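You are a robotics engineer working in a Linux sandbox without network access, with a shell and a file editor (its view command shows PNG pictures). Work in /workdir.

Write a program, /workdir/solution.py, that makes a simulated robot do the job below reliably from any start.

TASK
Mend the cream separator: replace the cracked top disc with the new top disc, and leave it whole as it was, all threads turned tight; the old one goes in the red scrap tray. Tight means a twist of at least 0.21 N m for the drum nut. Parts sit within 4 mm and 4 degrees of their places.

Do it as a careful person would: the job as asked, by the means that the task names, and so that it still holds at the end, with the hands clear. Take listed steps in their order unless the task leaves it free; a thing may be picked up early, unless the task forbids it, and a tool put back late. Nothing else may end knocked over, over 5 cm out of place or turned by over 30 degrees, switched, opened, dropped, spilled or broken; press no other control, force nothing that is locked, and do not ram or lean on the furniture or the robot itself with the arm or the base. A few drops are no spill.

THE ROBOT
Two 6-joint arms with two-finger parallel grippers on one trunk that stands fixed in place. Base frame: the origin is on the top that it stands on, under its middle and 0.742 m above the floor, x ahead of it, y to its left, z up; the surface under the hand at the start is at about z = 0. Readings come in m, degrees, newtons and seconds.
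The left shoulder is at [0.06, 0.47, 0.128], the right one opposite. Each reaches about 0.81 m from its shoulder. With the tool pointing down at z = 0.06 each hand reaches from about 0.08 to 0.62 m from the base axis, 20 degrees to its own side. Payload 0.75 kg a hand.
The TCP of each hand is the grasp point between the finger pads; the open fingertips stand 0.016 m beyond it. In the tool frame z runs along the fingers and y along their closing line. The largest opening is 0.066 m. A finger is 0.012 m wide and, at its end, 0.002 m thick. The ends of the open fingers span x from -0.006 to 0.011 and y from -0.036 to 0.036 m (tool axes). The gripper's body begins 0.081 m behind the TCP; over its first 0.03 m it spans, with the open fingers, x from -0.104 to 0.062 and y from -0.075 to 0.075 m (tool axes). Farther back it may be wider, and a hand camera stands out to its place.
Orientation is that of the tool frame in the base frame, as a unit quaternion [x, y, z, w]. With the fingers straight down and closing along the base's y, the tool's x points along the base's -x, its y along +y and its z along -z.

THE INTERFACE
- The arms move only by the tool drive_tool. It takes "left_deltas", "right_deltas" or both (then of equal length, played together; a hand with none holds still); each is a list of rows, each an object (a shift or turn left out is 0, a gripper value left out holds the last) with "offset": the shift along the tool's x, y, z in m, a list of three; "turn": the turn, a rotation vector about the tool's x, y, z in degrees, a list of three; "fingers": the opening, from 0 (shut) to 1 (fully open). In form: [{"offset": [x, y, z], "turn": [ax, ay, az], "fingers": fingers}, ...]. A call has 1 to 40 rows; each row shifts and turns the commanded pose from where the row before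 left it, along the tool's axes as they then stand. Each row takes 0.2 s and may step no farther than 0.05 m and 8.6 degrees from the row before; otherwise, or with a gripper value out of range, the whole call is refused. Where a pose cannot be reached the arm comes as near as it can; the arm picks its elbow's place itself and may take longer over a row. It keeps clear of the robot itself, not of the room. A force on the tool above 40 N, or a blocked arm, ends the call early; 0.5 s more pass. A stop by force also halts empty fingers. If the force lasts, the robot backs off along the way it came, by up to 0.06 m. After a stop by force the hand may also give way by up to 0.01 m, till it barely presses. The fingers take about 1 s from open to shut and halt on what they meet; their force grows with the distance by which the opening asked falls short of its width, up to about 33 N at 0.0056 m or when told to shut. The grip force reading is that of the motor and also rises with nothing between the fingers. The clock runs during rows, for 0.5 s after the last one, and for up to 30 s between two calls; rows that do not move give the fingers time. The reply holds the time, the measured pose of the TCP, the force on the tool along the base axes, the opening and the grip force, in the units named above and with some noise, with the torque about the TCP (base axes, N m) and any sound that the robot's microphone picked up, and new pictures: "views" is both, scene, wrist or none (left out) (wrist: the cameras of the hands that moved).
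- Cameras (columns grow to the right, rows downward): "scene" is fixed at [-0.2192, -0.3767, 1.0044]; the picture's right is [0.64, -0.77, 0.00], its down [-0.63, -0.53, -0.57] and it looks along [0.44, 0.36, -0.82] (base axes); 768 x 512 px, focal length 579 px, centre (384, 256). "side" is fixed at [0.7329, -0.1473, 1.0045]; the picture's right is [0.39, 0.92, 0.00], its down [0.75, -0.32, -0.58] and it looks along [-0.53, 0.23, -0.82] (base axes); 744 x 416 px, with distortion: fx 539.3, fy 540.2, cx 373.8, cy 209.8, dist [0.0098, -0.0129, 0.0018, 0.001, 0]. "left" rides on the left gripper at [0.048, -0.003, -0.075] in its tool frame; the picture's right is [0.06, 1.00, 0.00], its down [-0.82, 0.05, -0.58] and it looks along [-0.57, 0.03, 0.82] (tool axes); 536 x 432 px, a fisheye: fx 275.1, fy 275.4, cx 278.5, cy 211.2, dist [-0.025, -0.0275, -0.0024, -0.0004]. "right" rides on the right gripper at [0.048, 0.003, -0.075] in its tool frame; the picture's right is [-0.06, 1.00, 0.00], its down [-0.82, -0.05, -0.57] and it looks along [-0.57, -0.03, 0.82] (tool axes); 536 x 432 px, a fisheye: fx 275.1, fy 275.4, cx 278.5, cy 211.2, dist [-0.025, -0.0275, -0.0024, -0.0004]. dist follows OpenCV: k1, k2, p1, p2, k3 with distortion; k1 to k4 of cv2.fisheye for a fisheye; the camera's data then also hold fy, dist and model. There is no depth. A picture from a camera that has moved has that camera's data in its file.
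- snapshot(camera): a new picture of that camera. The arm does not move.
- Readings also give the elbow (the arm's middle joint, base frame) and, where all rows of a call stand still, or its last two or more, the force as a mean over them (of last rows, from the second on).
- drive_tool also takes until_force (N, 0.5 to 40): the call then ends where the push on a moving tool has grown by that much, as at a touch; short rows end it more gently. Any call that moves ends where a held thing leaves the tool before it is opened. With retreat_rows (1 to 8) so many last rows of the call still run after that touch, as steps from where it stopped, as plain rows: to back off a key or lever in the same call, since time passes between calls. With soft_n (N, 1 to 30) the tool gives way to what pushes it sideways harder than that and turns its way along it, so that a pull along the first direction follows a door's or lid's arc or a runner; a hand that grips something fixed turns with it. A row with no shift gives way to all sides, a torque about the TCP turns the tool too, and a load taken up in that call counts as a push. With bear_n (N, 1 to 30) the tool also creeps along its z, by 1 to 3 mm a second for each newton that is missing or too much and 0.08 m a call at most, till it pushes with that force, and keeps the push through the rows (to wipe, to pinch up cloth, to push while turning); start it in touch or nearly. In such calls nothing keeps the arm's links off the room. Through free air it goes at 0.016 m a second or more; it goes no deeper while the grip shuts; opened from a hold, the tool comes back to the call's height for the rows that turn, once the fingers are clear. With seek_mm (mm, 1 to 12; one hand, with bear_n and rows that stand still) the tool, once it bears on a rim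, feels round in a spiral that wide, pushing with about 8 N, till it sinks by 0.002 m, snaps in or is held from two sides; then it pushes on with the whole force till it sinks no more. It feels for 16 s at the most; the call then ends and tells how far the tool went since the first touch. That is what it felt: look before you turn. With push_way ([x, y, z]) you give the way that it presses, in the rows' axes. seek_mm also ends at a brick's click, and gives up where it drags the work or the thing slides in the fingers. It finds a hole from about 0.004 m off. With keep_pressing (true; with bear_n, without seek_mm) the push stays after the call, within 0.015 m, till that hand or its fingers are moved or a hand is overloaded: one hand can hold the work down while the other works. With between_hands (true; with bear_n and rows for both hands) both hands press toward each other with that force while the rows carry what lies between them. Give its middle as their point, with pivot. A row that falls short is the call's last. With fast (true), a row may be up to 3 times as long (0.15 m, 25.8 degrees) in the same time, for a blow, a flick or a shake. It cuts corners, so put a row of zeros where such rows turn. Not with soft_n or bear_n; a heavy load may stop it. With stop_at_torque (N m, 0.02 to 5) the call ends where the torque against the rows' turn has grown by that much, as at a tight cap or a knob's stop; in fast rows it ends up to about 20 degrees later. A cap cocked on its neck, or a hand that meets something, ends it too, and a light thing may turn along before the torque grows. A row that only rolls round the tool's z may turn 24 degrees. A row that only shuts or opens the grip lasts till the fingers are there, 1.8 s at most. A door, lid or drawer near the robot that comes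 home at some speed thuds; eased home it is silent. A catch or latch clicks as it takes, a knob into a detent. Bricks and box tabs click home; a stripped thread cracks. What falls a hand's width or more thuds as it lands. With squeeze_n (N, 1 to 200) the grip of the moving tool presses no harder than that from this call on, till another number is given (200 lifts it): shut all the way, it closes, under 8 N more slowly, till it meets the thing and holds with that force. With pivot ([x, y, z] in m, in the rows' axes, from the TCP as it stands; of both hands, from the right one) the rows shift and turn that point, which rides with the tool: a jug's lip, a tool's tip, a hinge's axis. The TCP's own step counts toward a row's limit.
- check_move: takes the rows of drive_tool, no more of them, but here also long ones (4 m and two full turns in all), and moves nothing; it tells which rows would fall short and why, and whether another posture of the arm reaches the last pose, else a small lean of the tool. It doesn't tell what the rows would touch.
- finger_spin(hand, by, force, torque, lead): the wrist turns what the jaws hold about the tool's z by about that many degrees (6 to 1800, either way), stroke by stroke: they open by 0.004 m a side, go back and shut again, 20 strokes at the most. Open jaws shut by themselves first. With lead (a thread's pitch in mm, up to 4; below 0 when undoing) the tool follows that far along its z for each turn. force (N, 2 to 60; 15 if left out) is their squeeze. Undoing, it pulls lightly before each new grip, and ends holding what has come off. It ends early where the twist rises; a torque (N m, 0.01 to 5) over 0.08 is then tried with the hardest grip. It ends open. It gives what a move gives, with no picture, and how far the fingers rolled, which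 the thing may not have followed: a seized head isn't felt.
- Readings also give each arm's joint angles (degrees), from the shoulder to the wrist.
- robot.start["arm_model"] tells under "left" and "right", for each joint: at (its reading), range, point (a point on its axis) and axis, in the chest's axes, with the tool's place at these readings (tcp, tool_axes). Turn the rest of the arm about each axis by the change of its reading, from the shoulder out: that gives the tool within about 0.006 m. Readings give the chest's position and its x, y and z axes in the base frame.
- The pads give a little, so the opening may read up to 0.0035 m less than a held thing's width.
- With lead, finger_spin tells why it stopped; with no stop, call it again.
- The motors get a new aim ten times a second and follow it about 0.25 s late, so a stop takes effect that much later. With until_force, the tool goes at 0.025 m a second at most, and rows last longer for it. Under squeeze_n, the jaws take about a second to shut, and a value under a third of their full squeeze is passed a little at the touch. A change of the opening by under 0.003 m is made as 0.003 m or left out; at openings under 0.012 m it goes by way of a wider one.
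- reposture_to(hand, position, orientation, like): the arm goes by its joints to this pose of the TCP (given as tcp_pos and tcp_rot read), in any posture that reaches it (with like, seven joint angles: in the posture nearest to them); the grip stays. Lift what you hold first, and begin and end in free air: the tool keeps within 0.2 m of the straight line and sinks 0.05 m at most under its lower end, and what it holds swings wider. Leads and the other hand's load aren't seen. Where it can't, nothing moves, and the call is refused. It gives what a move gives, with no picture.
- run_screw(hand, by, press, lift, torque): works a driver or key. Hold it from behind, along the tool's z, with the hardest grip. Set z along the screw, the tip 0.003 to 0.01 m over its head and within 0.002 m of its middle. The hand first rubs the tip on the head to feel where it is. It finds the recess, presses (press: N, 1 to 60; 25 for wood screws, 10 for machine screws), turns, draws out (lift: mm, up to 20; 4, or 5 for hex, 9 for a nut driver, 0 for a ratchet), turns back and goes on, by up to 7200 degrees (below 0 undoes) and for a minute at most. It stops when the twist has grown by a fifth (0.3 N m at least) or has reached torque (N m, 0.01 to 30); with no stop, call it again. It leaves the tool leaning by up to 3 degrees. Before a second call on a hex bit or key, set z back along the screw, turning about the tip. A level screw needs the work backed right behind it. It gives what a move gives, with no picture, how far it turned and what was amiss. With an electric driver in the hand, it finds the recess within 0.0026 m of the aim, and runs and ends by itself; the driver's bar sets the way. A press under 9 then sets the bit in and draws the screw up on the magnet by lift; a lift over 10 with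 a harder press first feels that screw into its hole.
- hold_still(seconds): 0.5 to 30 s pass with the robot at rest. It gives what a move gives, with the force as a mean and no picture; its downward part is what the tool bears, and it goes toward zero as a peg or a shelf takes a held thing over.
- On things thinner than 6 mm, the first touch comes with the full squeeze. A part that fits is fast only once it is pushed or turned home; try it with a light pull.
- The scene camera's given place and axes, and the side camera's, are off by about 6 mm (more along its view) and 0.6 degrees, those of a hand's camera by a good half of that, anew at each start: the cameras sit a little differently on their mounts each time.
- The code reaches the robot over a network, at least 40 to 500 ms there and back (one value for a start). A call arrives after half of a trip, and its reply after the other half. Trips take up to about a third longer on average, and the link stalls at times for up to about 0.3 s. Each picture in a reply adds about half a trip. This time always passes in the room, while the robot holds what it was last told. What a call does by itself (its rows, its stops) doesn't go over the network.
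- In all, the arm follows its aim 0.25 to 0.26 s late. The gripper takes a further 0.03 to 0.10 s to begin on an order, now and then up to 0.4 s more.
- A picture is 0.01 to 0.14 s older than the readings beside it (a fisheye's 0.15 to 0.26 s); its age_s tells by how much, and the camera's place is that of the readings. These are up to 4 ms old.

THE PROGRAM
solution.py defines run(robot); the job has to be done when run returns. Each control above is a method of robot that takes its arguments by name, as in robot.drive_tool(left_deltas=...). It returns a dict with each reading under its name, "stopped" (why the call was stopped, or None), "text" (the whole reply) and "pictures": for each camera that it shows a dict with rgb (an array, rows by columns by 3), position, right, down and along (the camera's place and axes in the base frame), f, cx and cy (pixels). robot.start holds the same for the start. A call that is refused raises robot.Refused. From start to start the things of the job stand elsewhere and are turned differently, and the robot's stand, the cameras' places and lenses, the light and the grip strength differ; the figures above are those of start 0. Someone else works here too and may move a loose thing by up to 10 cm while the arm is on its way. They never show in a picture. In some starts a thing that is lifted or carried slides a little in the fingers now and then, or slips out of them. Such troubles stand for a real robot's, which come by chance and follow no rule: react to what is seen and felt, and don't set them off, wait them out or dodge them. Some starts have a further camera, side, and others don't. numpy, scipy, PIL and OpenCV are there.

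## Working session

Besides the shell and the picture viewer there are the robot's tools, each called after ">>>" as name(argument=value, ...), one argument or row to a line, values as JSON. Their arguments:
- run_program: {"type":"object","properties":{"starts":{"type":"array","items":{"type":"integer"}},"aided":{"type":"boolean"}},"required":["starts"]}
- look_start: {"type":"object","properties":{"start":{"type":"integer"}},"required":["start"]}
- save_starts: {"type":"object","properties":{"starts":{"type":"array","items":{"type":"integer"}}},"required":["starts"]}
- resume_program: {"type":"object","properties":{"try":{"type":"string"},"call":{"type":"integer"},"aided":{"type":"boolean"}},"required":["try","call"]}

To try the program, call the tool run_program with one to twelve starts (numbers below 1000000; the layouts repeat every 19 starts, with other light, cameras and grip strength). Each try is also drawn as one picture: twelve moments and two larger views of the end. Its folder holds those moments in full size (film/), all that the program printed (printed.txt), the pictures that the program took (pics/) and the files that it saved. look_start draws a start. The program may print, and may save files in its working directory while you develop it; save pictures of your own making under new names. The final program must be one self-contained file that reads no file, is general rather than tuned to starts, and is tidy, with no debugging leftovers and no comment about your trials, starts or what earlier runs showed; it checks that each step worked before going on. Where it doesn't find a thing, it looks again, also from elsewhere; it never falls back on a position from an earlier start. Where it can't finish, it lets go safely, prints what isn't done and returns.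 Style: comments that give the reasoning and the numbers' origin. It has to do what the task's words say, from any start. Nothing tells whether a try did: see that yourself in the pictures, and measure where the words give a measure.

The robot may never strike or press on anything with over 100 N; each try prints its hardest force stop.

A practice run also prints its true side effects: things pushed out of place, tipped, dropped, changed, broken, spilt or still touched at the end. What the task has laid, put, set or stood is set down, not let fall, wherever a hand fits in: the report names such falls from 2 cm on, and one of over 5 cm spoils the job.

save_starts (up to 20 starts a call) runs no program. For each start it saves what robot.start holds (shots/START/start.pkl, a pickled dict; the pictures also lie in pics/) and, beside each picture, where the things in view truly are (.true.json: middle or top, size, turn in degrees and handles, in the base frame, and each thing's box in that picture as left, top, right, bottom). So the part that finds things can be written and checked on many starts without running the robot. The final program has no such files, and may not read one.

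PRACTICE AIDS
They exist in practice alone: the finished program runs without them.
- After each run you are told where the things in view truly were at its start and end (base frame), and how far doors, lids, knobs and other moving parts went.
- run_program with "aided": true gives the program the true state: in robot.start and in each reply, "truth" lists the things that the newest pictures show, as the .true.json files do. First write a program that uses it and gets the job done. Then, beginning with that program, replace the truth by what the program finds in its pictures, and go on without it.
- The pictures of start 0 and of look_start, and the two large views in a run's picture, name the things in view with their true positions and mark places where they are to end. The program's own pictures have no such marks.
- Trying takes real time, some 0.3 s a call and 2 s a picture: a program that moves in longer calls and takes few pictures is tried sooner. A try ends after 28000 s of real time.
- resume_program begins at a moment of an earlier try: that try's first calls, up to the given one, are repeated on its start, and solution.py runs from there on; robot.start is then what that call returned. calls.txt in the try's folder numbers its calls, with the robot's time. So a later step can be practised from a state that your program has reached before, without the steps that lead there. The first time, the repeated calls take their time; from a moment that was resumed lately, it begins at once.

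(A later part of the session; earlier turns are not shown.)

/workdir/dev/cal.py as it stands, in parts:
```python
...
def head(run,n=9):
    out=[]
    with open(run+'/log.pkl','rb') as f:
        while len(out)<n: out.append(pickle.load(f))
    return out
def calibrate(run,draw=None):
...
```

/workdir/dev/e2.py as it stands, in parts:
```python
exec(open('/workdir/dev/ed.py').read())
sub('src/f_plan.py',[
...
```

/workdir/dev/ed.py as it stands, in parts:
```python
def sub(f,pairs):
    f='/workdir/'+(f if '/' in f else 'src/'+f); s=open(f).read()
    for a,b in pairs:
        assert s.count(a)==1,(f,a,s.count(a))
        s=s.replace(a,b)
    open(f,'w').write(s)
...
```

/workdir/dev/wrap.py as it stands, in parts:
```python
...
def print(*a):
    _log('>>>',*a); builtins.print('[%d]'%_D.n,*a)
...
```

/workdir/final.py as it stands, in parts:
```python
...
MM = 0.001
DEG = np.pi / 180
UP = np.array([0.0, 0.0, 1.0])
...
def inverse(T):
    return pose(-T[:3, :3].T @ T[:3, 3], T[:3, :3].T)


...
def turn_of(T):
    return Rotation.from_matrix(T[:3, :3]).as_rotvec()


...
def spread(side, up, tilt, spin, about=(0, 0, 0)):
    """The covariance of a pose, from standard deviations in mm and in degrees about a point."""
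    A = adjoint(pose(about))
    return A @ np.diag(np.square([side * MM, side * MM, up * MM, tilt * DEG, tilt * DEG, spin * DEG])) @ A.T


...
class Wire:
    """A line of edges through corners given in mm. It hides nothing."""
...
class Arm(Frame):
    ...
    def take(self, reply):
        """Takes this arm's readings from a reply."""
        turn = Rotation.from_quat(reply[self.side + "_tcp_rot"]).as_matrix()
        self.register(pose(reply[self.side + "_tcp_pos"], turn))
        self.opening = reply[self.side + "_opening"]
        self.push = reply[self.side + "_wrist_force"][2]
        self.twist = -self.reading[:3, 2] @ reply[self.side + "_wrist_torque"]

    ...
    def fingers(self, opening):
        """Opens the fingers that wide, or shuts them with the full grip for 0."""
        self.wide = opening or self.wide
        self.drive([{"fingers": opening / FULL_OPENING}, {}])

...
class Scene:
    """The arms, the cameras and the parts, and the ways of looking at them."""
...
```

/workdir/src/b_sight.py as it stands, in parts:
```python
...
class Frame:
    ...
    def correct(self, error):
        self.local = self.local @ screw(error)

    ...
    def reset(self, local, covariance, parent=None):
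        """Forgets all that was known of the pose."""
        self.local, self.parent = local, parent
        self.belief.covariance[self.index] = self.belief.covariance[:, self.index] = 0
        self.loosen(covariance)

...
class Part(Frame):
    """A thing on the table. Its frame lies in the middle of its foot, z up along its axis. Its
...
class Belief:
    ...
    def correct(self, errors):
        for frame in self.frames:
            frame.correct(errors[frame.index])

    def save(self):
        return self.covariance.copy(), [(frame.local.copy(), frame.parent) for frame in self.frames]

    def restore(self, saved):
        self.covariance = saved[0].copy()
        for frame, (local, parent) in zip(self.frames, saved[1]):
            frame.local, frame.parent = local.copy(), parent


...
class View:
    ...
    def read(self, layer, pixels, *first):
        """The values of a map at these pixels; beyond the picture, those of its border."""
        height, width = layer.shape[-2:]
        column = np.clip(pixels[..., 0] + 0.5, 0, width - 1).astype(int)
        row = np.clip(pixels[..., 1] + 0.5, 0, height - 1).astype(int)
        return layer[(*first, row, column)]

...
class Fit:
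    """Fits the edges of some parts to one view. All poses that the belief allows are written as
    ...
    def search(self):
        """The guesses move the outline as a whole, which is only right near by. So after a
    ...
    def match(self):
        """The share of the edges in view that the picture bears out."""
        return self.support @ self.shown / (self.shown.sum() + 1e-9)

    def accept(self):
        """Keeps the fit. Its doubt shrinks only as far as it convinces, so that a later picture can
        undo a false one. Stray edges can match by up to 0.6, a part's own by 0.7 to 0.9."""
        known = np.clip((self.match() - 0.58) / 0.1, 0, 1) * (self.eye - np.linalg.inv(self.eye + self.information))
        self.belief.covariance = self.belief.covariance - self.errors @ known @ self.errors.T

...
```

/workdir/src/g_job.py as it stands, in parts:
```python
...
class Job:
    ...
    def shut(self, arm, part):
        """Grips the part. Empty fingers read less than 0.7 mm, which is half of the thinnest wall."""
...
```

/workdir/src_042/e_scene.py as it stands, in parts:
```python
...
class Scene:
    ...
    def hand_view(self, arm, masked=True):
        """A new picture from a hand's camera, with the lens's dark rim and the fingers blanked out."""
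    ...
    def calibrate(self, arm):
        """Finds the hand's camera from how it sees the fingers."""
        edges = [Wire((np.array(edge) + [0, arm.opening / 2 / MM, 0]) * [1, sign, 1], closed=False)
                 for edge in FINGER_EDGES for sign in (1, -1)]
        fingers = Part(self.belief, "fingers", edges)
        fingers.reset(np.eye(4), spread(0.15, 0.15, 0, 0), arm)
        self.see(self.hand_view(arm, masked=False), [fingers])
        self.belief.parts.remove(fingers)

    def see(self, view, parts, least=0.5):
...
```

```bash
cd /workdir; cat dev/cal.py; echo ------; cat dev/cal2.py; echo -----; cat /tmp/cs.py; echo ----; cat build.sh
```

```text
"""cal.py run... : replays the finger calibration"""
exec(open('/workdir/dev/lib.py').read())
def head(run,n=9):
    out=[]
    with open(run+'/log.pkl','rb') as f:
        while len(out)<n: out.append(pickle.load(f))
    return out
def calibrate(run,draw=None):
    L=head(run)
    class R:
        start=L[0][2]; n=0; Refused=KeyError
        def snapshot(s,camera): s.n+=1; assert L[s.n][0]=='snapshot'; return L[s.n][2]
        def drive_tool(s,**k): s.n+=1; assert L[s.n][0]=='drive'; return L[s.n][2]
    sc=Scene(R()); res=[]
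    osee=sc.see
    def see(view,parts,least=0.5):
        fit=Fit(view,parts).search(); m=fit.match(); z=np.linalg.norm(fit.z)
        if draw is not None:
            o=Outline(view,parts); im=view.rgb.copy(); im=np.uint8(255*(im/255.)**0.5)
            for u,v in o.pixels[o.open]: im[int(v+.5),int(u+.5)]=(0,255,0)
            draw.append(im[::-1,::-1,::-1])
        fit.reject(); r=osee(view,parts,least); a=view.camera.parent; d=inverse(a.mount)@a.camera.local
        res.append('%s m%.2f z%.1f %s %s'%(a.side[0],m,z,(d[:3,3]/MM).round(1),(turn_of(d)/DEG).round(1))); return r
    sc.see=see
    for arm in sc.arms.values():
        sc.calibrate(arm); arm.fingers(20*MM); sc.calibrate(arm); arm.take(sc.robot.drive_tool())
    return res,sc
if __name__=='__main__':
    for run in sys.argv[1:]:
        ims=[] if len(sys.argv)==2 else None
        print(run[5:],' | '.join(calibrate(run,ims)[0]))
        if ims: cv2.imwrite('/workdir/v/a.png',cv2.resize(np.vstack([np.hstack(ims[:2]),np.hstack(ims[2:])]),None,fx=1.5,fy=1.5,interpolation=cv2.INTER_CUBIC))
------
import sys,re
argv=sys.argv[1:]; __name__='x'
exec(open('/workdir/dev/cal.py').read())
seen={}
for r in sorted(glob.glob('/workdir/runs/0[2-4][0-9]_*/log.pkl')):
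    d=os.path.dirname(r); n=d.split('start')[1]
    if os.path.basename(d)>='025' and os.path.getsize(r)>5e6: seen[n]=d
runs=sorted(seen.values())[int(argv[0])::2]
for d in runs:
    try: print(os.path.basename(d),' | '.join(calibrate(d)[0]),flush=True)
    except Exception as e: print(os.path.basename(d),'ERR',repr(e)[:60],flush=True)
-----
import re,numpy as np
rows=[]
for l in open('/tmp/c0.txt').readlines()+open('/tmp/c1.txt').readlines():
    if 'ERR' in l: print(l.strip()); continue
    p=l.split('|')
    for k in (0,2):
        a=[float(x) for x in re.findall(r'-?\d+\.\d*',p[k])]; b=[float(x) for x in re.findall(r'-?\d+\.\d*',p[k+1])]
        rows.append((l.split()[0],k,a,b))
A=np.array([r[2] for r in rows]); B=np.array([r[3] for r in rows]); np.set_printoptions(precision=2,suppress=True)
print(len(rows),'m1',np.percentile(A[:,0],[0,1,5,50]),'m2',np.percentile(B[:,0],[0,1,5,50]),'z2',np.percentile(B[:,1],[50,95,99,100]))
print('sd',B[:,2:].std(0),'min',B[:,2:].min(0),'max',B[:,2:].max(0))
for r in sorted(rows,key=lambda r:min(r[2][0],r[3][0]))[:6]: print(r)
----
#!/bin/sh
# build.sh [final | DROP NOSIDE]
cd /workdir; cat src/*.py > final.py
if [ "$1" = final ]; then cp final.py solution.py; else cat final.py dev/wrap.py > solution.py; printf "_DROP=${1:-0}\n_NOSIDE=${2:-0}\n" >> solution.py; fi
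python -c "import ast;ast.parse(open('solution.py').read())"; wc -l final.py
```

```bash
cd /workdir; ls src; cat src/c_*.py
```

```text
a_geometry.py
b_sight.py
c_parts.py
d_arm.py
e_scene.py
f_plan.py
g_job.py


# ------------------------------------------------------------------ the parts

def rounded(length, width, radius, height):
    """The corners of a rounded rectangle, in mm."""
    return [((length / 2 - radius) * np.sign(np.cos(middle)) + radius * np.cos(a),
             (width / 2 - radius) * np.sign(np.sin(middle)) + radius * np.sin(a), height)
            for middle in np.radians([45, 135, 225, 315]) for a in middle + np.radians([-45, -15, 15, 45])]


def pipe(height):
    """A spout's pipe, which leaves its ring along x and droops by 6 degrees."""
    return Lathe([(5, 0, 0, 0), (8, 0, 0, 1), (6.5, 54.7, 1, 0), (5, 54.7, 0.5, 0)],
                 pose((61 * MM, 0, height * MM), (0, 96.3 * DEG, 0)))


# The parts' sizes in mm, as measured in pictures of them. The base includes the disc stack and the spindle.
DISC = Lathe([(7.7, 21, 0.3, 0), (25, 0, 0, 0), (29.3, 0, 1, 1), (13, 20, 0.3, 1), (13, 33, 1, 0), (7.7, 33, 1.5, 0)])
SHAPES = {
    "board": [Wire(rounded(320, 760, 1, 12), 0.5)],
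    "base": [Lathe([(0, 0, 0, 0), (72.5, 0, 0.5, 0), (74, 12, 0, 1), (65, 67, 0, 0), (63.5, 70, 0.5, 0),
                    (38, 70, 0.3, 0.6), (38, 88.5, 0.6, 0), (36, 90, 0.6, 0), (23.3, 90, 1, 1), (8.8, 106, 0.3, 0),
                    (6.7, 106, 0, 1), (6.7, 132, 0.5, 0), (5.8, 132, 0, 1), (5.8, 143, 0, 0), (5, 144, 1, 0),
                    (0, 144, 0, 0)])],
    "tray": [Wire(rounded(125, 110, 10, 28)), Wire(rounded(119, 104, 7, 4), 0.3), Wire(rounded(125, 110, 10, 0), 0.3)],
    "old disc": [DISC],
    "new disc": [DISC],
    "hood": [Lathe([(33, 0, 0, 0), (36, 0, 0.7, 0.5), (36, 8, 1, 0.5), (19, 27, 0.7, 0.5), (19, 42, 1, 0),
                    (7.7, 42, 1, 0), (7.7, 38, 0.3, 0), (16, 38, 0, 0), (16, 26, 0, 0), (33, 7, 0, 0)])],
    "nut": [Lathe([(6, 0, 0, 0), (15, 0, 0.7, 0.7), (15, 12, 1, 0), (6, 12, 0.5, 0)])],
    "blue spout": [Lathe([(40, 0, 0.3, 0), (63, 0, 1, 1), (63, 40, 1, 0), (59, 40, 1, 0), (59, 4, 0.2, 0),
                          (43, 4, 0.2, 0), (43, 24, 0.7, 0), (40, 24, 0.7, 0)])],
    "yellow spout": [Lathe([(40, 7, 0.3, 0), (53, 7, 0, 0), (53, 0, 0, 0), (56, 0, 0.5, 0.5), (56, 7, 0, 0),
                            (63, 7, 1, 1), (63, 47, 1, 0), (59, 47, 1, 0), (59, 11, 0.2, 0), (43, 11, 0.2, 0),
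                            (43, 31, 0.7, 0), (40, 31, 0.7, 0)])],
    "bowl": [Lathe([(0, 7, 0, 0), (53, 7, 0, 0), (53, 0, 0, 0), (56, 0, 0.5, 0.5), (56, 7, 0, 0), (63, 7, 0.7, 1),
                    (72, 33, 0, 1), (76.4, 75, 1, 0), (71.8, 75, 0.7, 0), (68, 33, 0, 0), (60, 10.6, 1, 0),
                    (3.5, 10.6, 1.5, 0), (0, 10.6, 0, 0)])],
}
PIPES = {"blue spout": [pipe(14.6)], "yellow spout": [pipe(22.2)]}
# A spout's colour: a mix of the logarithms of red, green and blue, which doesn't change with the
# brightness, and the value of it that wood and steel stay below. The spouts have some 0.4 more.
TINTS = {"blue spout": ((-1, 0, 1), -0.05), "yellow spout": ((0, 1, -1), 0.55)}

# Upright cylinders (x, y, top, radius) that cover each thing, the widest first.
COVER = {name: np.array(cylinders) * MM for name, cylinders in {
    "base": [(0, 0, 70, 74), (0, 0, 90, 38), (0, 0, 106, 23), (0, 0, 144, 7)],
    "old disc": [(0, 0, 8, 30), (0, 0, 20, 22), (0, 0, 33, 13)],
    "new disc": [(0, 0, 8, 30), (0, 0, 20, 22), (0, 0, 33, 13)],
    "hood": [(0, 0, 14, 36), (0, 0, 27, 28), (0, 0, 42, 19)],
    "nut": [(0, 0, 12, 15)],
    "blue spout": [(0, 0, 40, 63), (78, 0, 22, 14), (104, 0, 20, 14)],
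    "yellow spout": [(0, 0, 47, 63), (78, 0, 30, 14), (104, 0, 27, 14)],
    "bowl": [(0, 0, 75, 77)],
    "tray": [(0, 0, 28, 55)] + [(x, y, 28, 42) for x in (-30, 30) for y in (-22.5, 22.5)],
}.items()}
RADIUS = {name: cylinders[0, 3] for name, cylinders in COVER.items()}
HEIGHT = {name: cylinders[:, 2].max() for name, cylinders in COVER.items()}

# How each part is handled, in mm and degrees. The middle of the pads goes to 'radius' and 'height':
# the wide parts are pinched by their wall, the others by their neck. 'slope' tips the hand outward,
# by the wall's own slope and some 3 degrees for the sag of a thing held at one side. The bowl hides
# the separator from the hand's camera, unless that swings out past its rim by a 'lean'. The fingers
# come in at 'opening' and read 'width' on a good grip. From 'entry' above its seat downward the
# part has little play, so there it is lined up before it goes on. On its side it 'lies' with that tilt.
Handling = namedtuple("Handling", "radius height slope lean opening width entry lies")
HANDLING = {
    "bowl": Handling(73.3, 65.5, 9, -14, 22, 1.6, 12, 84),
    "yellow spout": Handling(61, 40.5, 3, 0, 20, 2.4, 12, 90),
    "blue spout": Handling(61, 33.5, 3, 0, 20, 2.4, 32, 90),
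    "nut": Handling(0, 12.5, 0, 0, 46, 27.5, 16, 90),
    "hood": Handling(0, 39, 0, 0, 56, 37, 20, 117),
    "old disc": Handling(0, 32, 0, 0, 46, 24, 37, 116),
    "new disc": Handling(0, 32, 0, 0, 46, 24, 37, 116),
}
```

```bash
cd /workdir; export OMP_NUM_THREADS=1 OPENBLAS_NUM_THREADS=1; python dev/cal.py runs/042_start710007; grep -n "calibrate\|FINGER_EDGES" src/*.py; sed -n 1,110p src/d_arm.py
```

```text
042_start710007 l m0.98 z1.5 [ 0.1 -0.2  3.4] [-0.2  0.3  0.1] | l m0.96 z0.3 [ 0.1 -0.2  3.4] [-0.2  0.3  0. ] | r m0.86 z1.9 [-2.3 -3.   3.4] [0.2 0.  0.2] | r m0.71 z5.3 [-3.1 -2.6  3.1] [0.2 0.2 0.2]
src/b_sight.py:69:    them together, so the arms are calibrated while the parts are measured."""
src/d_arm.py:12:FINGER_EDGES = [[(-1.2, 0.1, 14.5), (-22.8, 6.1, -44.4)], [(-1.5, -0.1, 15.1), (7.5, 0, 15.2)],
src/e_scene.py:94:    def calibrate(self, arm):
src/e_scene.py:97:                 for edge in FINGER_EDGES for sign in (1, -1)]
src/g_job.py:464:            self.scene.calibrate(arm)
src/g_job.py:466:            self.scene.calibrate(arm)


# ------------------------------------------------------------------ the arms

TIP = np.array([3, 0, 15.5]) * MM       # the middle between the fingertips, in the tool frame
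PAD = np.array([3, 0, 7]) * MM          # the middle of what the pads cover of a part
FULL_OPENING = 0.066
ROLL_LIMIT = 170 * DEG                  # the wrist rolls to 175 degrees

# The +y finger in mm, its y counted from half the opening, as measured in the hands' own pictures:
# its three sharpest edges, and a line round all of it that the camera sees.
FINGER_EDGES = [[(-1.2, 0.1, 14.5), (-22.8, 6.1, -44.4)], [(-1.5, -0.1, 15.1), (7.5, 0, 15.2)],
                [(8.9, 1.9, 15.3), (15.1, 15.5, -15.6)]]
FINGER_SHADOW = np.array([(-19, 5, -59), (-27, 5, -52), (-23, 5, -44), (-1.5, -1, 16.5), (9.5, 2.5, 16.5),
                          (16, 17, -14.5), (25, 20, -38), (25, 29, -39), (28, 33, -50)]) * MM


class Arm(Frame):
    """A hand whose true pose is its reading, bent by errors that the pictures bring to light:
    six joint offsets, a shift of the arm's foot, and a rest that wanders as the arm moves.
    Together they make up the few mm and the 2 to 6 degrees by which the readings are off."""

    LASTING = np.square(np.r_[np.array([1.5, 0.6, 0.6, 3, 2, 3]) * DEG, [2 * MM] * 3])
    WANDER = spread(0.8, 0.8, 0.2, 0.25)

    def __init__(self, robot, belief, side):
        self.robot, self.side = robot, side
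        self.held, self.wide = None, FULL_OPENING       # the part in the hand, and the opening that frees it
        model = robot.start["arm_model"][side]
        joints = np.array(model["point"])
        self.shoulder = joints[1] + robot.start["chest position"]
        self.upper, self.fore, self.hand = np.linalg.norm([joints[3] - joints[1], joints[5] - joints[3],
                                                           joints[5] - model["tcp"]], axis=1)
        self.home = self.poses(self.shoulder * [1, 0.92, 1] + [0.22, 0, 0.17], -UP, 0)
        super().__init__(belief, np.zeros(15), block_diag(np.diag(self.LASTING), self.WANDER))
        self.reading, self.prior = None, belief.covariance[self.index, self.index].copy()
        self.take(robot.start)
        self.mount = inverse(self.reading) @ camera_pose(robot.start["pictures"][side])
        self.camera = Frame(belief, self.mount.copy(), spread(3, 4, 0.3, 0.3), self)

    # -- kinematics

    def posture(self, at, way):
        """Wrist, elbow and the axes of elbow, forearm and wrist for tools at 'at' that point
        along 'way', with the elbow up. Takes single vectors or arrays of them."""
        wrist = at - self.hand * way
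        span = wrist - self.shoulder
        length = np.linalg.norm(span, axis=-1, keepdims=True)
        across = unit(np.cross(UP, span))
        along = np.minimum((length ** 2 + self.upper ** 2 - self.fore ** 2) / (2 * length), self.upper)
        aside = np.sqrt(self.upper ** 2 - along ** 2)
        elbow = self.shoulder + unit(span) * along + np.cross(unit(span), across) * aside
        forearm = unit(wrist - elbow)
        return wrist, elbow, across, forearm, unit(np.cross(forearm, way))

    def roll(self, T):
        """The angle of the last joint for these tool poses."""
        hinge = self.posture(T[..., :3, 3], T[..., :3, 2])[4]
        return np.arctan2(np.sum(np.cross(hinge, T[..., :3, 1]) * T[..., :3, 2], -1), np.sum(hinge * T[..., :3, 1], -1))

    def poses(self, at, way, roll):
        """The tool poses with these places, directions and angles of the last joint."""
        hinge, roll = self.posture(at, way)[4], np.asarray(roll)[..., None]
        closing = hinge * np.cos(roll) + np.cross(way, hinge) * np.sin(roll)
        T = np.zeros(closing.shape[:-1] + (4, 4))
        T[..., :3, :] = np.stack(np.broadcast_arrays(np.cross(closing, way), closing, way, at), -1)
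        T[..., 3, 3] = 1
        return T

    def strain(self, T):
        """A cost for each tool pose: 0 where the arm is at ease, infinite where it can't go.
        The wrist bends to 126 degrees, and below 15 the forearm would whirl round."""
        wrist, _, _, forearm, _ = self.posture(T[..., :3, 3], T[..., :3, 2])
        spare = self.upper + self.fore - np.linalg.norm(wrist - self.shoulder, axis=-1)
        bend = np.arccos(np.clip(np.sum(forearm * T[..., :3, 2], -1), -1, 1)) / DEG
        roll = np.abs(self.roll(T))
        return (2 * crowding(np.minimum(spare - 4 * MM, 0.44 - spare), 45 * MM) + 0.3 * np.square(roll / 2)
                + 3 * crowding(np.minimum(bend - 15, 124 - bend), 10) + 3 * crowding(ROLL_LIMIT - roll, 20 * DEG))

    def twists(self, reading):
        """How the tool moves with each of the lasting errors."""
        wrist, elbow, across, forearm, hinge = self.posture(reading[:3, 3], reading[:3, 2])
        axes = np.array([UP, across, across, forearm, hinge, reading[:3, 2]])
        through = np.array([self.shoulder, self.shoulder, elbow, wrist, wrist, wrist])
        return np.c_[np.r_[np.cross(through, axes).T, axes.T], np.eye(6, 3)]

    def truth(self, reading):
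        """Where the tool is believed to be at that reading."""
        return screw(self.twists(reading) @ self.local[:9]) @ reading @ screw(self.local[9:])

    def pose(self):
        return self.truth(self.reading)

    def jacobian(self):
        J = np.zeros((6, len(self.belief.covariance)))
        J[:, self.index] = np.c_[self.twists(self.reading), adjoint(self.pose())]
        return J

    def correct(self, error):
        self.local = self.local + error

    def register(self, reading):
        """Takes a new reading. The farther the hand has gone, the less the wandering error is known."""
        if self.reading is not None:
            step = inverse(self.reading) @ reading
            keep = np.exp(-np.linalg.norm(step[:3, 3]) / 0.15 - np.linalg.norm(turn_of(step)) / 2 - 0.01)
            wander = slice(self.index.start + 9, self.index.stop)
            self.local[9:] *= keep
            self.belief.covariance[wander] *= keep
            self.belief.covariance[:, wander] *= keep
```

```bash
cd /workdir; cat src/b_sight.py; sed -n 452,480p src/g_job.py
```

```text
# ------------------------------------------------------------------ where things are believed to be

class Frame:
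    """A pose relative to a parent (or to the room), with its error as a part of the belief."""

    def __init__(self, belief, local, covariance, parent=None):
        self.belief, self.local, self.parent = belief, local, parent
        self.index = belief.add(self, covariance)

    def pose(self):
        return self.local if self.parent is None else self.parent.pose() @ self.local

    def jacobian(self):
        """The twist of this frame in the room per unit of each of the belief's errors."""
        J = np.zeros((6, len(self.belief.covariance))) if self.parent is None else self.parent.jacobian()
        J[:, self.index] += adjoint(self.pose())
        return J

    def rides_on(self, frame):
        return self is frame or self.parent is not None and self.parent.rides_on(frame)

    def correct(self, error):
        self.local = self.local @ screw(error)

    def loosen(self, covariance):
        """Admits that the frame may have moved by that much, in its own axes."""
        self.belief.covariance[self.index, self.index] += covariance

    def reset(self, local, covariance, parent=None):
        """Forgets all that was known of the pose."""
        self.local, self.parent = local, parent
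        self.belief.covariance[self.index] = self.belief.covariance[:, self.index] = 0
        self.loosen(covariance)

    def hand_to(self, parent, turn=np.eye(4)):
        """From now on the frame rides with this parent, turned in itself if asked. Its place and doubt stay."""
        T, before = self.pose() @ turn, self.jacobian()
        self.parent, self.local = parent, T if parent is None else inverse(parent.pose()) @ T
        change = np.eye(len(self.belief.covariance))
        change[self.index] += adjoint(inverse(T)) @ (before - self.jacobian())
        self.belief.covariance = change @ self.belief.covariance @ change.T


class Part(Frame):
    """A thing on the table. Its frame lies in the middle of its foot, z up along its axis. Its
    body and its pipe, if any, can be fitted by themselves. Until it is found it is kept far
    below the floor, where it hides nothing."""

    def __init__(self, belief, name, body, pipes=()):
        super().__init__(belief, np.eye(4), np.zeros((6, 6)))
        self.name, self.shapes = name, [*body, *pipes]
        self.fell_at = None     # its pose before its last fall
        self.body, self.pipe = (SimpleNamespace(pose=self.pose, jacobian=self.jacobian, shapes=shapes)
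                                for shapes in (body, pipes))
        belief.parts.append(self)
        self.forget()

    def forget(self):
        self.reset(pose(-9 * UP), np.zeros((6, 6)))

    def found(self):
        return self.pose()[2, 3] > -1


class Belief:
    """One Kalman filter over the errors of arms, cameras and parts. Every picture ties some of
    them together, so the arms are calibrated while the parts are measured."""

    def __init__(self):
        self.frames, self.parts, self.covariance = [], [], np.zeros((0, 0))

    def add(self, frame, covariance):
        index = slice(len(self.covariance), len(self.covariance) + len(covariance))
        self.frames.append(frame)
        self.covariance = np.pad(self.covariance, (0, len(covariance)))
        self.covariance[index, index] = covariance
        return index

    def correct(self, errors):
        for frame in self.frames:
            frame.correct(errors[frame.index])

    def save(self):
        return self.covariance.copy(), [(frame.local.copy(), frame.parent) for frame in self.frames]

    def restore(self, saved):
        self.covariance = saved[0].copy()
        for frame, (local, parent) in zip(self.frames, saved[1]):
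            frame.local, frame.parent = local.copy(), parent


# ------------------------------------------------------------------ pictures

class View:
    """One picture with its lens and the frame of its camera."""

    BINS = 8        # edges are sorted by their direction into so many bins

    def __init__(self, picture, camera):
        self.camera, self.rgb = camera, picture["rgb"]
        self.focal = np.array([picture["f"], picture.get("fy", picture["f"])])
        self.centre = np.array([picture["cx"], picture["cy"]]) - 0.5      # pixel centres are whole numbers here
        self.fisheye = picture.get("model") == "fisheye"
        self.lens = np.array(picture.get("dist", np.zeros(5)), float)
        self.image = cv2.GaussianBlur(self.rgb.astype(np.float32), (0, 0), 0.7)
        self.open = np.zeros(self.rgb.shape[:2], np.uint8)       # 1 where the room can be seen
        self.open[3:-3, 3:-3] = 1
        self.glare = cv2.erode(np.uint8(self.rgb.min(2) > 240), np.ones((5, 5)))     # 1 where all is burnt out white
        self.nearness = {}

    def project(self, points):
        """The pixels of points given in the camera's axes."""
        x, y, z = np.moveaxis(points, -1, 0)
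        k = self.lens
        if self.fisheye:
            r = np.hypot(x, y) + 1e-12
            angle = np.minimum(np.arctan2(r, z), 1.35)           # the lens's polynomial folds back beyond
            s = angle * angle
            scale = angle * (1 + s * (k[0] + s * (k[1] + s * (k[2] + s * k[3])))) / r
            u, v = x * scale, y * scale
        else:
            x, y = (np.clip(c / np.maximum(z, MM), -1.5, 1.5) for c in (x, y))
            s = x * x + y * y
            scale = 1 + s * (k[0] + s * (k[1] + s * k[4]))
            u = x * scale + 2 * k[2] * x * y + k[3] * (s + 2 * x * x)
            v = y * scale + 2 * k[3] * x * y + k[2] * (s + 2 * y * y)
        return np.stack([u, v], -1) * self.focal + self.centre

    def pixels(self, points):
        return self.project(carry(inverse(self.camera.pose()), points))

    def read(self, layer, pixels, *first):
        """The values of a map at these pixels; beyond the picture, those of its border."""
        height, width = layer.shape[-2:]
        column = np.clip(pixels[..., 0] + 0.5, 0, width - 1).astype(int)
        row = np.clip(pixels[..., 1] + 0.5, 0, height - 1).astype(int)
        return layer[(*first, row, column)]

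    def colours(self, image, pixels):
        return self.read(image.transpose(2, 0, 1), pixels, slice(None))

    def clear(self, points, parts):
        """Whether none of these parts stands between each point and the camera."""
        eye, seen = self.camera.pose()[:3, 3], np.ones(len(points), bool)
        for part in parts:
            back = inverse(part.pose())
            for shape in part.shapes:
                seen[seen] = ~shape.hides(carry(back, points[seen]), carry(back, eye))
        return seen

    def tinted(self, pixels, mix, plain):
        """How much these pixels have a spout's colour, from 0 to 1; NaN where the room can't be seen."""
        value = np.array(mix) @ np.log(self.colours(self.image, pixels) + 20)
        return np.where(self.read(self.open, pixels), np.clip((value - plain) / 0.3, 0, 1), np.nan)

    def edge_map(self, blur):
        """For each direction, how much nearer to such an edge a pixel is than those around it.
        Taking off the surroundings keeps busy patches, like the leaflet, from attracting a fit."""
        if not self.nearness:
            even = 100 * np.log(self.image + 60)                 # lifts the edges in the shade
            dx, dy = cv2.Sobel(even, -1, 1, 0), cv2.Sobel(even, -1, 0, 1)
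            edges = cv2.Canny((4 * dx).astype(np.int16), (4 * dy).astype(np.int16), 40, 75, L2gradient=True) > 0
            way = np.arctan2(np.sum(2 * dx * dy, 2), np.sum(dx * dx - dy * dy, 2)) / (2 * np.pi) * self.BINS
            apart = [np.abs((way - b + self.BINS / 2) % self.BINS - self.BINS / 2) for b in range(self.BINS)]
            self.nearness[0] = [cv2.distanceTransform(np.uint8(~(edges & (a < 0.9) & (self.open > 0))), cv2.DIST_L2, 3)
                                for a in apart]
        if blur not in self.nearness:
            near = [np.exp(-0.5 * np.square(d / blur)) for d in self.nearness[0]]
            self.nearness[blur] = np.array([(n - 0.7 * cv2.blur(n, (41, 41))) * self.open for n in near])
        return self.nearness[blur]

    def snap(self, pixels, normals, sigma):
        """For each pixel: how far along its normal the likeliest edge lies, and how well that matches, from 0 to 1."""
        steps = np.arange(-np.ceil(2.5 * sigma) - 1, np.ceil(2.5 * sigma) + 1.1, 0.5)
        line = pixels[:, None] + steps[:, None] * normals[:, None]
        colours = 0
        for aside in (-1.5, 0, 1.5):                             # a mean along the edge quiets the grain
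            grid = np.float32(line + aside * (normals[:, None, ::-1] * [1, -1]))
            colours = colours + cv2.remap(self.image, grid[..., 0], grid[..., 1], cv2.INTER_CUBIC) / 3
        slope = np.linalg.norm(colours[:, 2:] - colours[:, :-2], axis=2)
        before, here, after = slope[:, :-2], slope[:, 1:-1], slope[:, 2:]
        peak = (here >= before) & (here > after)
        offsets = steps[2:-2] + peak * 0.25 * (before - after) / np.minimum(before - 2 * here + after, -1e-6)
        faint = 0.03 * (colours[:, 2:-2].mean(2) + 60)           # the slope that grain and wood alone give
        sure = peak * here ** 2 / (here ** 2 + faint ** 2) * (0.6 + 0.4 * here / (here.max(1)[:, None] + 1e-6))
        match = sure * np.exp(-0.5 * np.square(offsets / sigma))
        return offsets[np.arange(len(pixels)), match.argmax(1)], match.max(1)


class Outline:
    """The edges of some parts as one view ought to show them."""

    def __init__(self, view, parts, spacing=4.0):
        camera = view.camera.pose()
        eye, pieces = camera[:3, 3], []
        for number, part in enumerate(parts):
            T = part.pose()
            gap = spacing * np.linalg.norm(T[:3, 3] + 0.03 * T[:3, 2] - eye) / view.focal[0]
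            for shape in part.shapes:
                points, tangents, weights, outward = shape.contour(carry(inverse(T), eye), gap)
                pieces.append((carry(T, points), tangents @ T[:3, :3].T, weights, outward @ T[:3, :3].T,
                               np.full(len(points), number)))
        points, tangents, weights, outward, owners = map(np.concatenate, zip(*pieces))
        # The test starts a little toward the eye, or a foot that is believed a hair too low would sink from sight.
        seen = view.clear(points + 0.4 * MM * outward + 1.5 * MM * unit(eye - points), view.camera.belief.parts)
        self.points, self.owners = points[seen], owners[seen]
        local = carry(inverse(camera), self.points)
        self.pixels = view.project(local)
        self.weights = weights[seen] * (1 - 0.8 * view.read(view.glare, self.pixels))
        # How a pixel moves with its point, and from that the edge's normal in the picture.
        self.slopes = np.stack([view.project(local + 1e-5 * axis) - self.pixels for axis in camera[:3, :3]], 2) / 1e-5
        self.normals = unit(np.einsum("nij,nj->ni", self.slopes, tangents[seen]))[:, ::-1] * [1, -1]
        self.bins = np.round(np.arctan2(*self.normals.T[::-1]) / np.pi * View.BINS).astype(int) % View.BINS
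        self.open = view.read(view.open, self.pixels) > 0


class Fit:
    """Fits the edges of some parts to one view. All poses that the belief allows are written as
    a vector z of independent unit errors; z is searched by sampling and then polished."""

    def __init__(self, view, parts):
        self.view, self.parts, self.belief = view, parts, view.camera.belief
        relative = np.vstack([part.jacobian() - view.camera.jacobian() for part in parts])
        values, vectors = np.linalg.eigh(relative @ self.belief.covariance @ relative.T)
        free = values > 1e-11
        self.errors = self.belief.covariance @ relative.T @ (vectors[:, free] / np.sqrt(values[free]))
        self.twists = (relative @ self.errors).reshape(len(parts), 6, -1)
        self.start = [frame.local.copy() for frame in self.belief.frames]
        self.z = np.zeros(self.errors.shape[1])
        self.eye = np.eye(len(self.z))

    def set(self, z):
        for frame, local in zip(self.belief.frames, self.start):
            frame.local = local.copy()
        self.belief.correct(self.errors @ z)
        self.z = z

    def motion(self, outline):
        """How the outline's points move with z."""
        twists = self.twists[outline.owners]
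        return twists[:, :3] + np.cross(twists[:, 3:], outline.points[:, :, None], axis=1)

    def guesses(self, dice):
        """The six likeliest values of z that lie apart, by a search that narrows from 8 to 2 px.
        At each blur it varies only those ways that move the outline enough to show."""
        outline = Outline(self.view, self.parts)
        near = np.flatnonzero(np.linalg.norm(outline.pixels - self.view.centre, axis=1) < 400)
        if len(near) < 12:
            return [self.z]
        some = near[::len(near) // 160 + 1]
        motion = self.motion(outline)[some]
        flow = outline.slopes[some] @ motion
        _, sizes, ways = np.linalg.svd(np.concatenate(flow) / np.sqrt(len(some)), full_matrices=False)     # sizes in px
        if np.linalg.norm(sizes) < 1.5:
            return [self.z]
        camera = self.view.camera.pose()
        points = carry(inverse(camera), outline.points[some] - motion @ self.z)
        motion = np.concatenate(camera[:3, :3].T @ motion @ ways.T)
        weights = 40 * outline.weights[some] / outline.weights[some].sum()
        blurs = (8, 8, 4, 4, 2, 2) if np.linalg.norm(sizes) > 6 else (4, 2, 2)
        tries = np.vstack([ways @ self.z, 1.4 * dice.normal(size=(3000, len(sizes))) * (sizes > 0.2 * blurs[0])])
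        for blur in blurs:
            pixels = self.view.project(np.float32(points + (tries @ motion.T).reshape(len(tries), -1, 3)))
            scores = self.view.read(self.view.edge_map(blur), pixels, outline.bins[some]) @ weights
            left, best = tries[np.argsort(0.2 * np.sum(tries ** 2, 1) - scores)], []
            while len(left) and len(best) < 30:
                best.append(left[0])
                left = left[np.linalg.norm((left - left[0]) * sizes, axis=1) > 0.8 * blur]
            jitter = (sizes > 0.2 * blur) / np.sqrt(3 + np.square(sizes / (0.4 * blur)))
            tries = np.vstack([best, np.repeat(best, 30, 0) + dice.normal(size=(30 * len(best), len(sizes))) * jitter])
        return best[:6] @ ways

    def polish(self, z, sigmas):
        """Gauss-Newton steps from z, with edges taken to be good to 0.7 px. Returns how well the result
        fits: each point scores what it matches beyond the 0.25 of chance, less the cost of straying."""
        self.set(z)
        outline = Outline(self.view, self.parts)
        shown = outline.open
        pixels, normals, owners = outline.pixels[shown], outline.normals[shown], outline.owners[shown]
        flow = (outline.slopes @ self.motion(outline))[shown]
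        rows = np.einsum("ni,nij->nj", normals, flow)
        totals = np.bincount(owners, outline.weights[shown], len(self.parts))
        # The errors of neighbouring points go together, so a part counts as 80 points at the most.
        weights = outline.weights[shown] / (1 + totals / 80)[owners]
        self.information, self.shown, self.support, self.weakest = 0 * self.eye, totals, 0 * totals, 0
        self.framed = totals.sum() / (outline.weights.sum() + 1e-9)         # the share that is in the picture
        if len(rows) < 8:
            return -np.inf
        for sigma in sigmas:
            offsets, match = self.view.snap(pixels + flow @ (z - self.z), normals, sigma)
            self.information = rows.T @ (rows * (weights * match)[:, None]) / 0.7 ** 2
            z = z + np.linalg.solve(self.eye + self.information, rows.T @ (weights * match * offsets) / 0.7 ** 2 - z)
        self.set(z)
        self.support = np.bincount(owners, outline.weights[shown] * match, len(self.parts)) / (totals + 1e-9)
        ways = (normals @ turns(30)[:6, :2, 0].T) ** 4 * weights[:, None]
        self.weakest = np.min(match @ ways / (ways.sum(0) + 1e-9))          # the support in the poorest direction
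        return np.sum(weights * (match - 0.25)) - 0.5 * z @ z

    def search(self):
        """The guesses move the outline as a whole, which is only right near by. So after a
        long way or a poor fit, they are made again from where the last round ended."""
        dice, best = np.random.default_rng(0), []
        for _ in range(3):
            origin = self.z
            results = best + [(self.polish(z, (2.5, 1.8, 1.2, 1.0)), self.z) for z in self.guesses(dice)]
            self.score = self.polish(max(results, key=lambda result: result[0])[1], (1.5, 1.0, 1.0, 1.0))
            best = [(self.score, self.z)]
            if np.linalg.norm(self.z - origin) < (2.5 if self.match() > 0.72 else 1):
                break
        return self

    def match(self):
        """The share of the edges in view that the picture bears out."""
        return self.support @ self.shown / (self.shown.sum() + 1e-9)

    def accept(self):
        """Keeps the fit. Its doubt shrinks only as far as it convinces, so that a later picture can
        undo a false one. Stray edges can match by up to 0.6, a part's own by 0.7 to 0.9."""
        known = np.clip((self.match() - 0.58) / 0.1, 0, 1) * (self.eye - np.linalg.inv(self.eye + self.information))
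        self.belief.covariance = self.belief.covariance - self.errors @ known @ self.errors.T

    def reject(self):
        self.set(0 * self.z)
        if over:
            if over[-1] is self.nut and self.on_thread():
                self.unscrew()
            self.transfer(over[-1], self.scene.board)
        elif part is self.nut:
            self.screw_down()
        else:
            self.transfer(part, self.homes[part.name])

    def work(self):
        """The job takes twelve steps. Each is chosen from how things stand, which also mends what went wrong."""
        for arm in self.scene.arms.values():
            self.scene.calibrate(arm)
            arm.fingers(20 * MM)
            self.scene.calibrate(arm)
            arm.move(arm.home)
        failures = 0
        for _ in range(45):
            try:
                self.take_stock(afresh=failures >= 3)
                if not self.undone():
                    return
                self.advance(*self.undone())
                failures = 0
            except Mishap as mishap:
                print(f"Looking again, since {mishap}.")
                self.planner.failures += [arm.pose() for arm in self.scene.arms.values() if not arm.at_home()]
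                failures += 1
                if failures >= 8:
```

```bash
cd /workdir; export OMP_NUM_THREADS=1 OPENBLAS_NUM_THREADS=1; cat > dev/cal3.py <<'EOF'
import sys
argv=sys.argv[1:]; __name__='x'
exec(open('/workdir/dev/cal.py').read())
run=argv[0]
L=head(run)
class R:
    start=L[0][2]; n=0; Refused=KeyError
    def snapshot(s,camera): s.n+=1; assert L[s.n][0]=='snapshot'; return L[s.n][2]
    def drive_tool(s,**k): s.n+=1; assert L[s.n][0]=='drive'; return L[s.n][2]
sc=Scene(R())
def see(view,parts,least=0.5):
    a=view.camera.parent
    saved=sc.belief.save()
    for dz in (-16,-12,-8,-4,0,4,8,12,16):
        sc.belief.restore(saved)
        a.camera.correct(np.r_[0,0,dz*MM,0,0,0])
        fit=Fit(view,parts).search(); d=inverse(a.mount)@a.camera.local
        print(a.side,dz,'m%.2f s%.1f z%.1f'%(fit.match(),fit.score,np.linalg.norm(fit.z)),(d[:3,3]/MM).round(1),(turn_of(d)/DEG).round(1))
    sc.belief.restore(saved); print()
sc.see=see
for arm in sc.arms.values():
    sc.calibrate(arm); arm.fingers(20*MM); sc.calibrate(arm); arm.take(sc.robot.drive_tool())
EOF
python dev/cal3.py runs/042_start710007
```

```text
left -16 m0.97 s23.3 z5.0 [ 0.1 -0.1  3.3] [-0.2  0.3  0.1]
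left -12 m0.97 s27.6 z4.0 [ 0.1 -0.2  3.3] [-0.2  0.3  0.1]
left -8 m0.97 s31.0 z3.1 [ 0.1 -0.1  3.3] [-0.2  0.3  0.1]
left -4 m0.97 s33.3 z2.2 [ 0.1 -0.2  3.4] [-0.2  0.3  0.1]
left 0 m0.98 s34.6 z1.5 [ 0.1 -0.2  3.4] [-0.2  0.3  0.1]
left 4 m0.98 s34.9 z1.2 [ 0.1 -0.2  3.4] [-0.2  0.3  0.1]
left 8 m0.97 s34.2 z1.7 [ 0.1 -0.2  3.4] [-0.2  0.3  0.1]
left 12 m0.98 s32.6 z2.5 [ 0.1 -0.2  3.4] [-0.2  0.3  0.1]
left 16 m0.98 s30.0 z3.4 [ 0.1 -0.2  3.4] [-0.2  0.3  0.1]

left -16 m0.96 s22.9 z4.9 [ 0.3 -0.1  3.3] [-0.1  0.2  0.1]
left -12 m0.96 s27.2 z3.9 [ 0.3 -0.1  3.4] [-0.1  0.2  0.1]
left -8 m0.96 s30.8 z3.0 [ 0.3 -0.1  3.4] [-0.1  0.2  0.1]
left -4 m0.96 s33.3 z2.0 [ 0.3 -0.1  3.6] [-0.1  0.2  0.1]
left 0 m0.96 s34.7 z1.2 [ 0.3 -0.2  3.6] [-0.1  0.2  0.1]
left 4 m0.96 s35.0 z0.8 [ 0.3 -0.2  3.7] [-0.1  0.2  0.1]
left 8 m0.96 s34.4 z1.3 [ 0.3 -0.2  3.8] [-0.1  0.2  0.1]
left 12 m0.96 s33.0 z2.2 [ 0.3 -0.3  3.8] [-0.1  0.2  0.1]
left 16 m0.96 s30.4 z3.1 [ 0.3 -0.3  3.9] [-0.1  0.2  0.1]

right -16 m0.98 s33.7 z1.6 [ -2.6   2.9 -16.7] [0.1 0.  0.3]
right -12 m0.98 s33.0 z2.0 [ -2.7   2.9 -16.6] [0.1 0.  0.3]
right -8 m0.98 s31.3 z2.7 [ -2.6   2.9 -16.6] [0.  0.  0.3]
right -4 m0.98 s28.7 z3.5 [ -2.7   2.9 -16.6] [0.  0.  0.3]
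right 0 m0.86 s29.4 z1.9 [-2.3 -3.   3.4] [0.2 0.  0.2]
right 4 m0.86 s29.7 z1.7 [-2.3 -3.   3.4] [0.2 0.  0.2]
right 8 m0.86 s29.0 z2.0 [-2.3 -3.   3.5] [0.2 0.  0.2]
right 12 m0.86 s27.5 z2.7 [-2.3 -3.   3.5] [0.2 0.  0.2]
right 16 m0.86 s24.8 z3.5 [-2.3 -3.   3.5] [0.2 0.  0.2]

right -16 m0.98 s33.0 z1.7 [ -2.7   3.1 -18. ] [0.  0.  0.3]
right -12 m0.98 s32.0 z2.2 [ -2.7   3.1 -17.9] [0.  0.  0.3]
right -8 m0.98 s30.3 z2.9 [ -2.7   3.  -17.8] [0.  0.  0.3]
right -4 m0.98 s27.4 z3.8 [ -2.7   3.  -17.7] [0.  0.  0.3]
right 0 m0.97 s23.6 z4.7 [ -2.7   3.  -17.5] [-0.   0.   0.3]
right 4 m0.78 s22.5 z2.9 [-4.3 -1.  -0.3] [ 0.1  0.6 -0.3]
right 8 m0.85 s29.0 z2.3 [-2.  -4.5 12.8] [0.1 0.  0.3]
right 12 m0.85 s29.7 z1.9 [-2.1 -4.5 12.9] [0.1 0.  0.3]
right 16 m0.85 s29.5 z2.0 [-2.1 -4.5 13. ] [0.1 0.  0.3]
```

```bash
cd /workdir; export OMP_NUM_THREADS=1 OPENBLAS_NUM_THREADS=1; cat dev/ed.py; grep -n "def fingers" -A14 src/d_arm.py; grep -n "\.see(" src/*.py; python - <<'EOF'
exec(open('/workdir/dev/ed.py').read())
sub('src/e_scene.py',[('''        """Finds the hand's camera from how it sees the fingers."""
        edges = [Wire((np.array(edge) + [0, arm.opening / 2 / MM, 0]) * [1, sign, 1], closed=False)
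                 for edge in FINGER_EDGES for sign in (1, -1)]
        fingers = Part(self.belief, "fingers", edges)
        fingers.reset(np.eye(4), spread(0.15, 0.15, 0, 0), arm)
        self.see(self.hand_view(arm, masked=False), [fingers])
        self.belief.parts.remove(fingers)
''','''        """Finds the hand's camera from how it sees the fingers, open and nearly shut. Their cut-outs fit almost
        as well from 20 mm farther along the view, so the search sets out from three distances."""
        looks, fingers = [self.finger_view(arm)], Part(self.belief, "fingers", [])
        arm.fingers(20 * MM)
        looks.append(self.finger_view(arm))
        saved, results = self.belief.save(), []
        for along in (-12 * MM, 0, 12 * MM):
            self.belief.restore(saved)
            arm.camera.correct(np.r_[along * UP, 0, 0, 0])
            score = 0
            for view, edges in looks:
                fingers.shapes = edges
                fingers.reset(np.eye(4), spread(0.15, 0.15, 0, 0), arm)
                fit = Fit(view, [fingers]).search()
                fit.accept()
                score += fit.score
            results.append((score, self.belief.save()))
        self.belief.restore(max(results, key=lambda result: result[0])[1])
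        self.belief.parts.remove(fingers)
'''),
('''    def calibrate(self, arm):
''','''    def finger_view(self, arm):
        """A new picture from a hand's camera, and the fingers' edges in the tool frame as they then stand."""
        edges = [Wire((np.array(edge) + [0, arm.opening / 2 / MM, 0]) * [1, sign, 1], closed=False)
                 for edge in FINGER_EDGES for sign in (1, -1)]
        return self.hand_view(arm, masked=False), edges

    def calibrate(self, arm):
''')])
sub('src/g_job.py',[('''            self.scene.calibrate(arm)
            arm.fingers(20 * MM)
            self.scene.calibrate(arm)
''','''            self.scene.calibrate(arm)
''')])
EOF
cat dev/lib.py | head -30; grep -n "calibrate" dev/wrap.py
```

```text
def sub(f,pairs):
    f='/workdir/'+(f if '/' in f else 'src/'+f); s=open(f).read()
    for a,b in pairs:
        assert s.count(a)==1,(f,a,s.count(a))
        s=s.replace(a,b)
    open(f,'w').write(s)
def between(f,a,b,new):
    f='/workdir/'+(f if '/' in f else 'src/'+f); s=open(f).read(); i=s.index(a); j=s.index(b,i) if b else len(s)
    open(f,'w').write(s[:i]+new+s[j:])
222:    def fingers(self, opening):
223-        """Opens the fingers that wide, or shuts them with the full grip for 0."""
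224-        self.wide = opening or self.wide
225-        self.drive([{"fingers": opening / FULL_OPENING}, {}])
226-
227-    def balls(self, opening):
228-        """Balls (x, y, z, radius) in the tool frame that cover the fingers, the gripper's body and its camera."""
229-        half = opening / 2 / MM
230-        fingers = [(x, sign * (half + y), z, r) for sign in (1, -1)
231-                   for x, y, z, r in ((3, 1, 11, 6), (2, 6, -5, 12), (0, 11, -25, 20), (0, 15, -48, 28))]
232-        body = [(x, y, -106, 27) for x in (-80, -25, 40) for y in (-52, 0, 52)]
233-        return np.array(fingers + body + [(60, 0, -90, 32), (0, 0, -160, 60), (0, 0, -210, 55)]) * MM
234-
235-    def bulk(self):
236-        """Balls in the room that cover the whole arm with a margin, for blanking it out of pictures."""
src/e_scene.py:100:        self.see(self.hand_view(arm, masked=False), [fingers])
src/e_scene.py:165:            self.see(view, [self.board], least=0.3)
"""loads the engine from src and adds dev helpers"""
import glob,os,pickle,json,sys,time
for _f in sorted(glob.glob('/workdir/src/*.py')):
    exec(compile(open(_f).read(),_f,'exec'))
np.set_printoptions(precision=3, suppress=True, linewidth=200)
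NAMES={'separator board':'board','separator base':'base','cracked top disc':'old disc','new top disc':'new disc','drum hood':'hood','drum nut':'nut','skim milk spout':'blue spout','cream spout':'yellow spout','milk bowl':'bowl','red scrap tray':'tray'}
def readlog(run):
    out=[]
    with open(run+'/log.pkl','rb') as f:
        while True:
            try: out.append(pickle.load(f))
            except EOFError: break
    return out
def campose(p):
    R=np.array([p['right'],p['down'],p['along']],float).T; u,_,vt=np.linalg.svd(R); return pose(p['position'],u@vt)
def truepose(t):
    n=NAMES[t['name']]; c=np.array(t['centre']); h=t['size'][2]; yaw=t['yaw']*DEG
    if n in('board','base'): yaw+=np.pi/2
    T=pose(c-[0,0,h/2],(0,0,yaw))
    if 'spout' in n: T=T@pose((-0.026,0,0))
    return T
def draw(view,parts,S=1.5,text=''):
    im=cv2.resize(view.rgb,None,fx=S,fy=S,interpolation=cv2.INTER_CUBIC)
    m=cv2.resize(view.open,im.shape[1::-1],interpolation=cv2.INTER_NEAREST); cs,_=cv2.findContours(m,cv2.RETR_LIST,cv2.CHAIN_APPROX_SIMPLE); cv2.drawContours(im,cs,-1,(0,90,255),1)
    if parts:
        o=Outline(view,parts); px=o.pixels[o.open]
        if len(px):
            off,g=view.snap(px,o.normals[o.open],1.0)
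            for (u,v),k in zip(px,g):
                x,y=int(round((u+.5)*S-1)),int(round((v+.5)*S-1)); im[max(y,0):y+2,max(x,0):x+2]=(0,255,0) if k>0.4 else (255,0,255)
```

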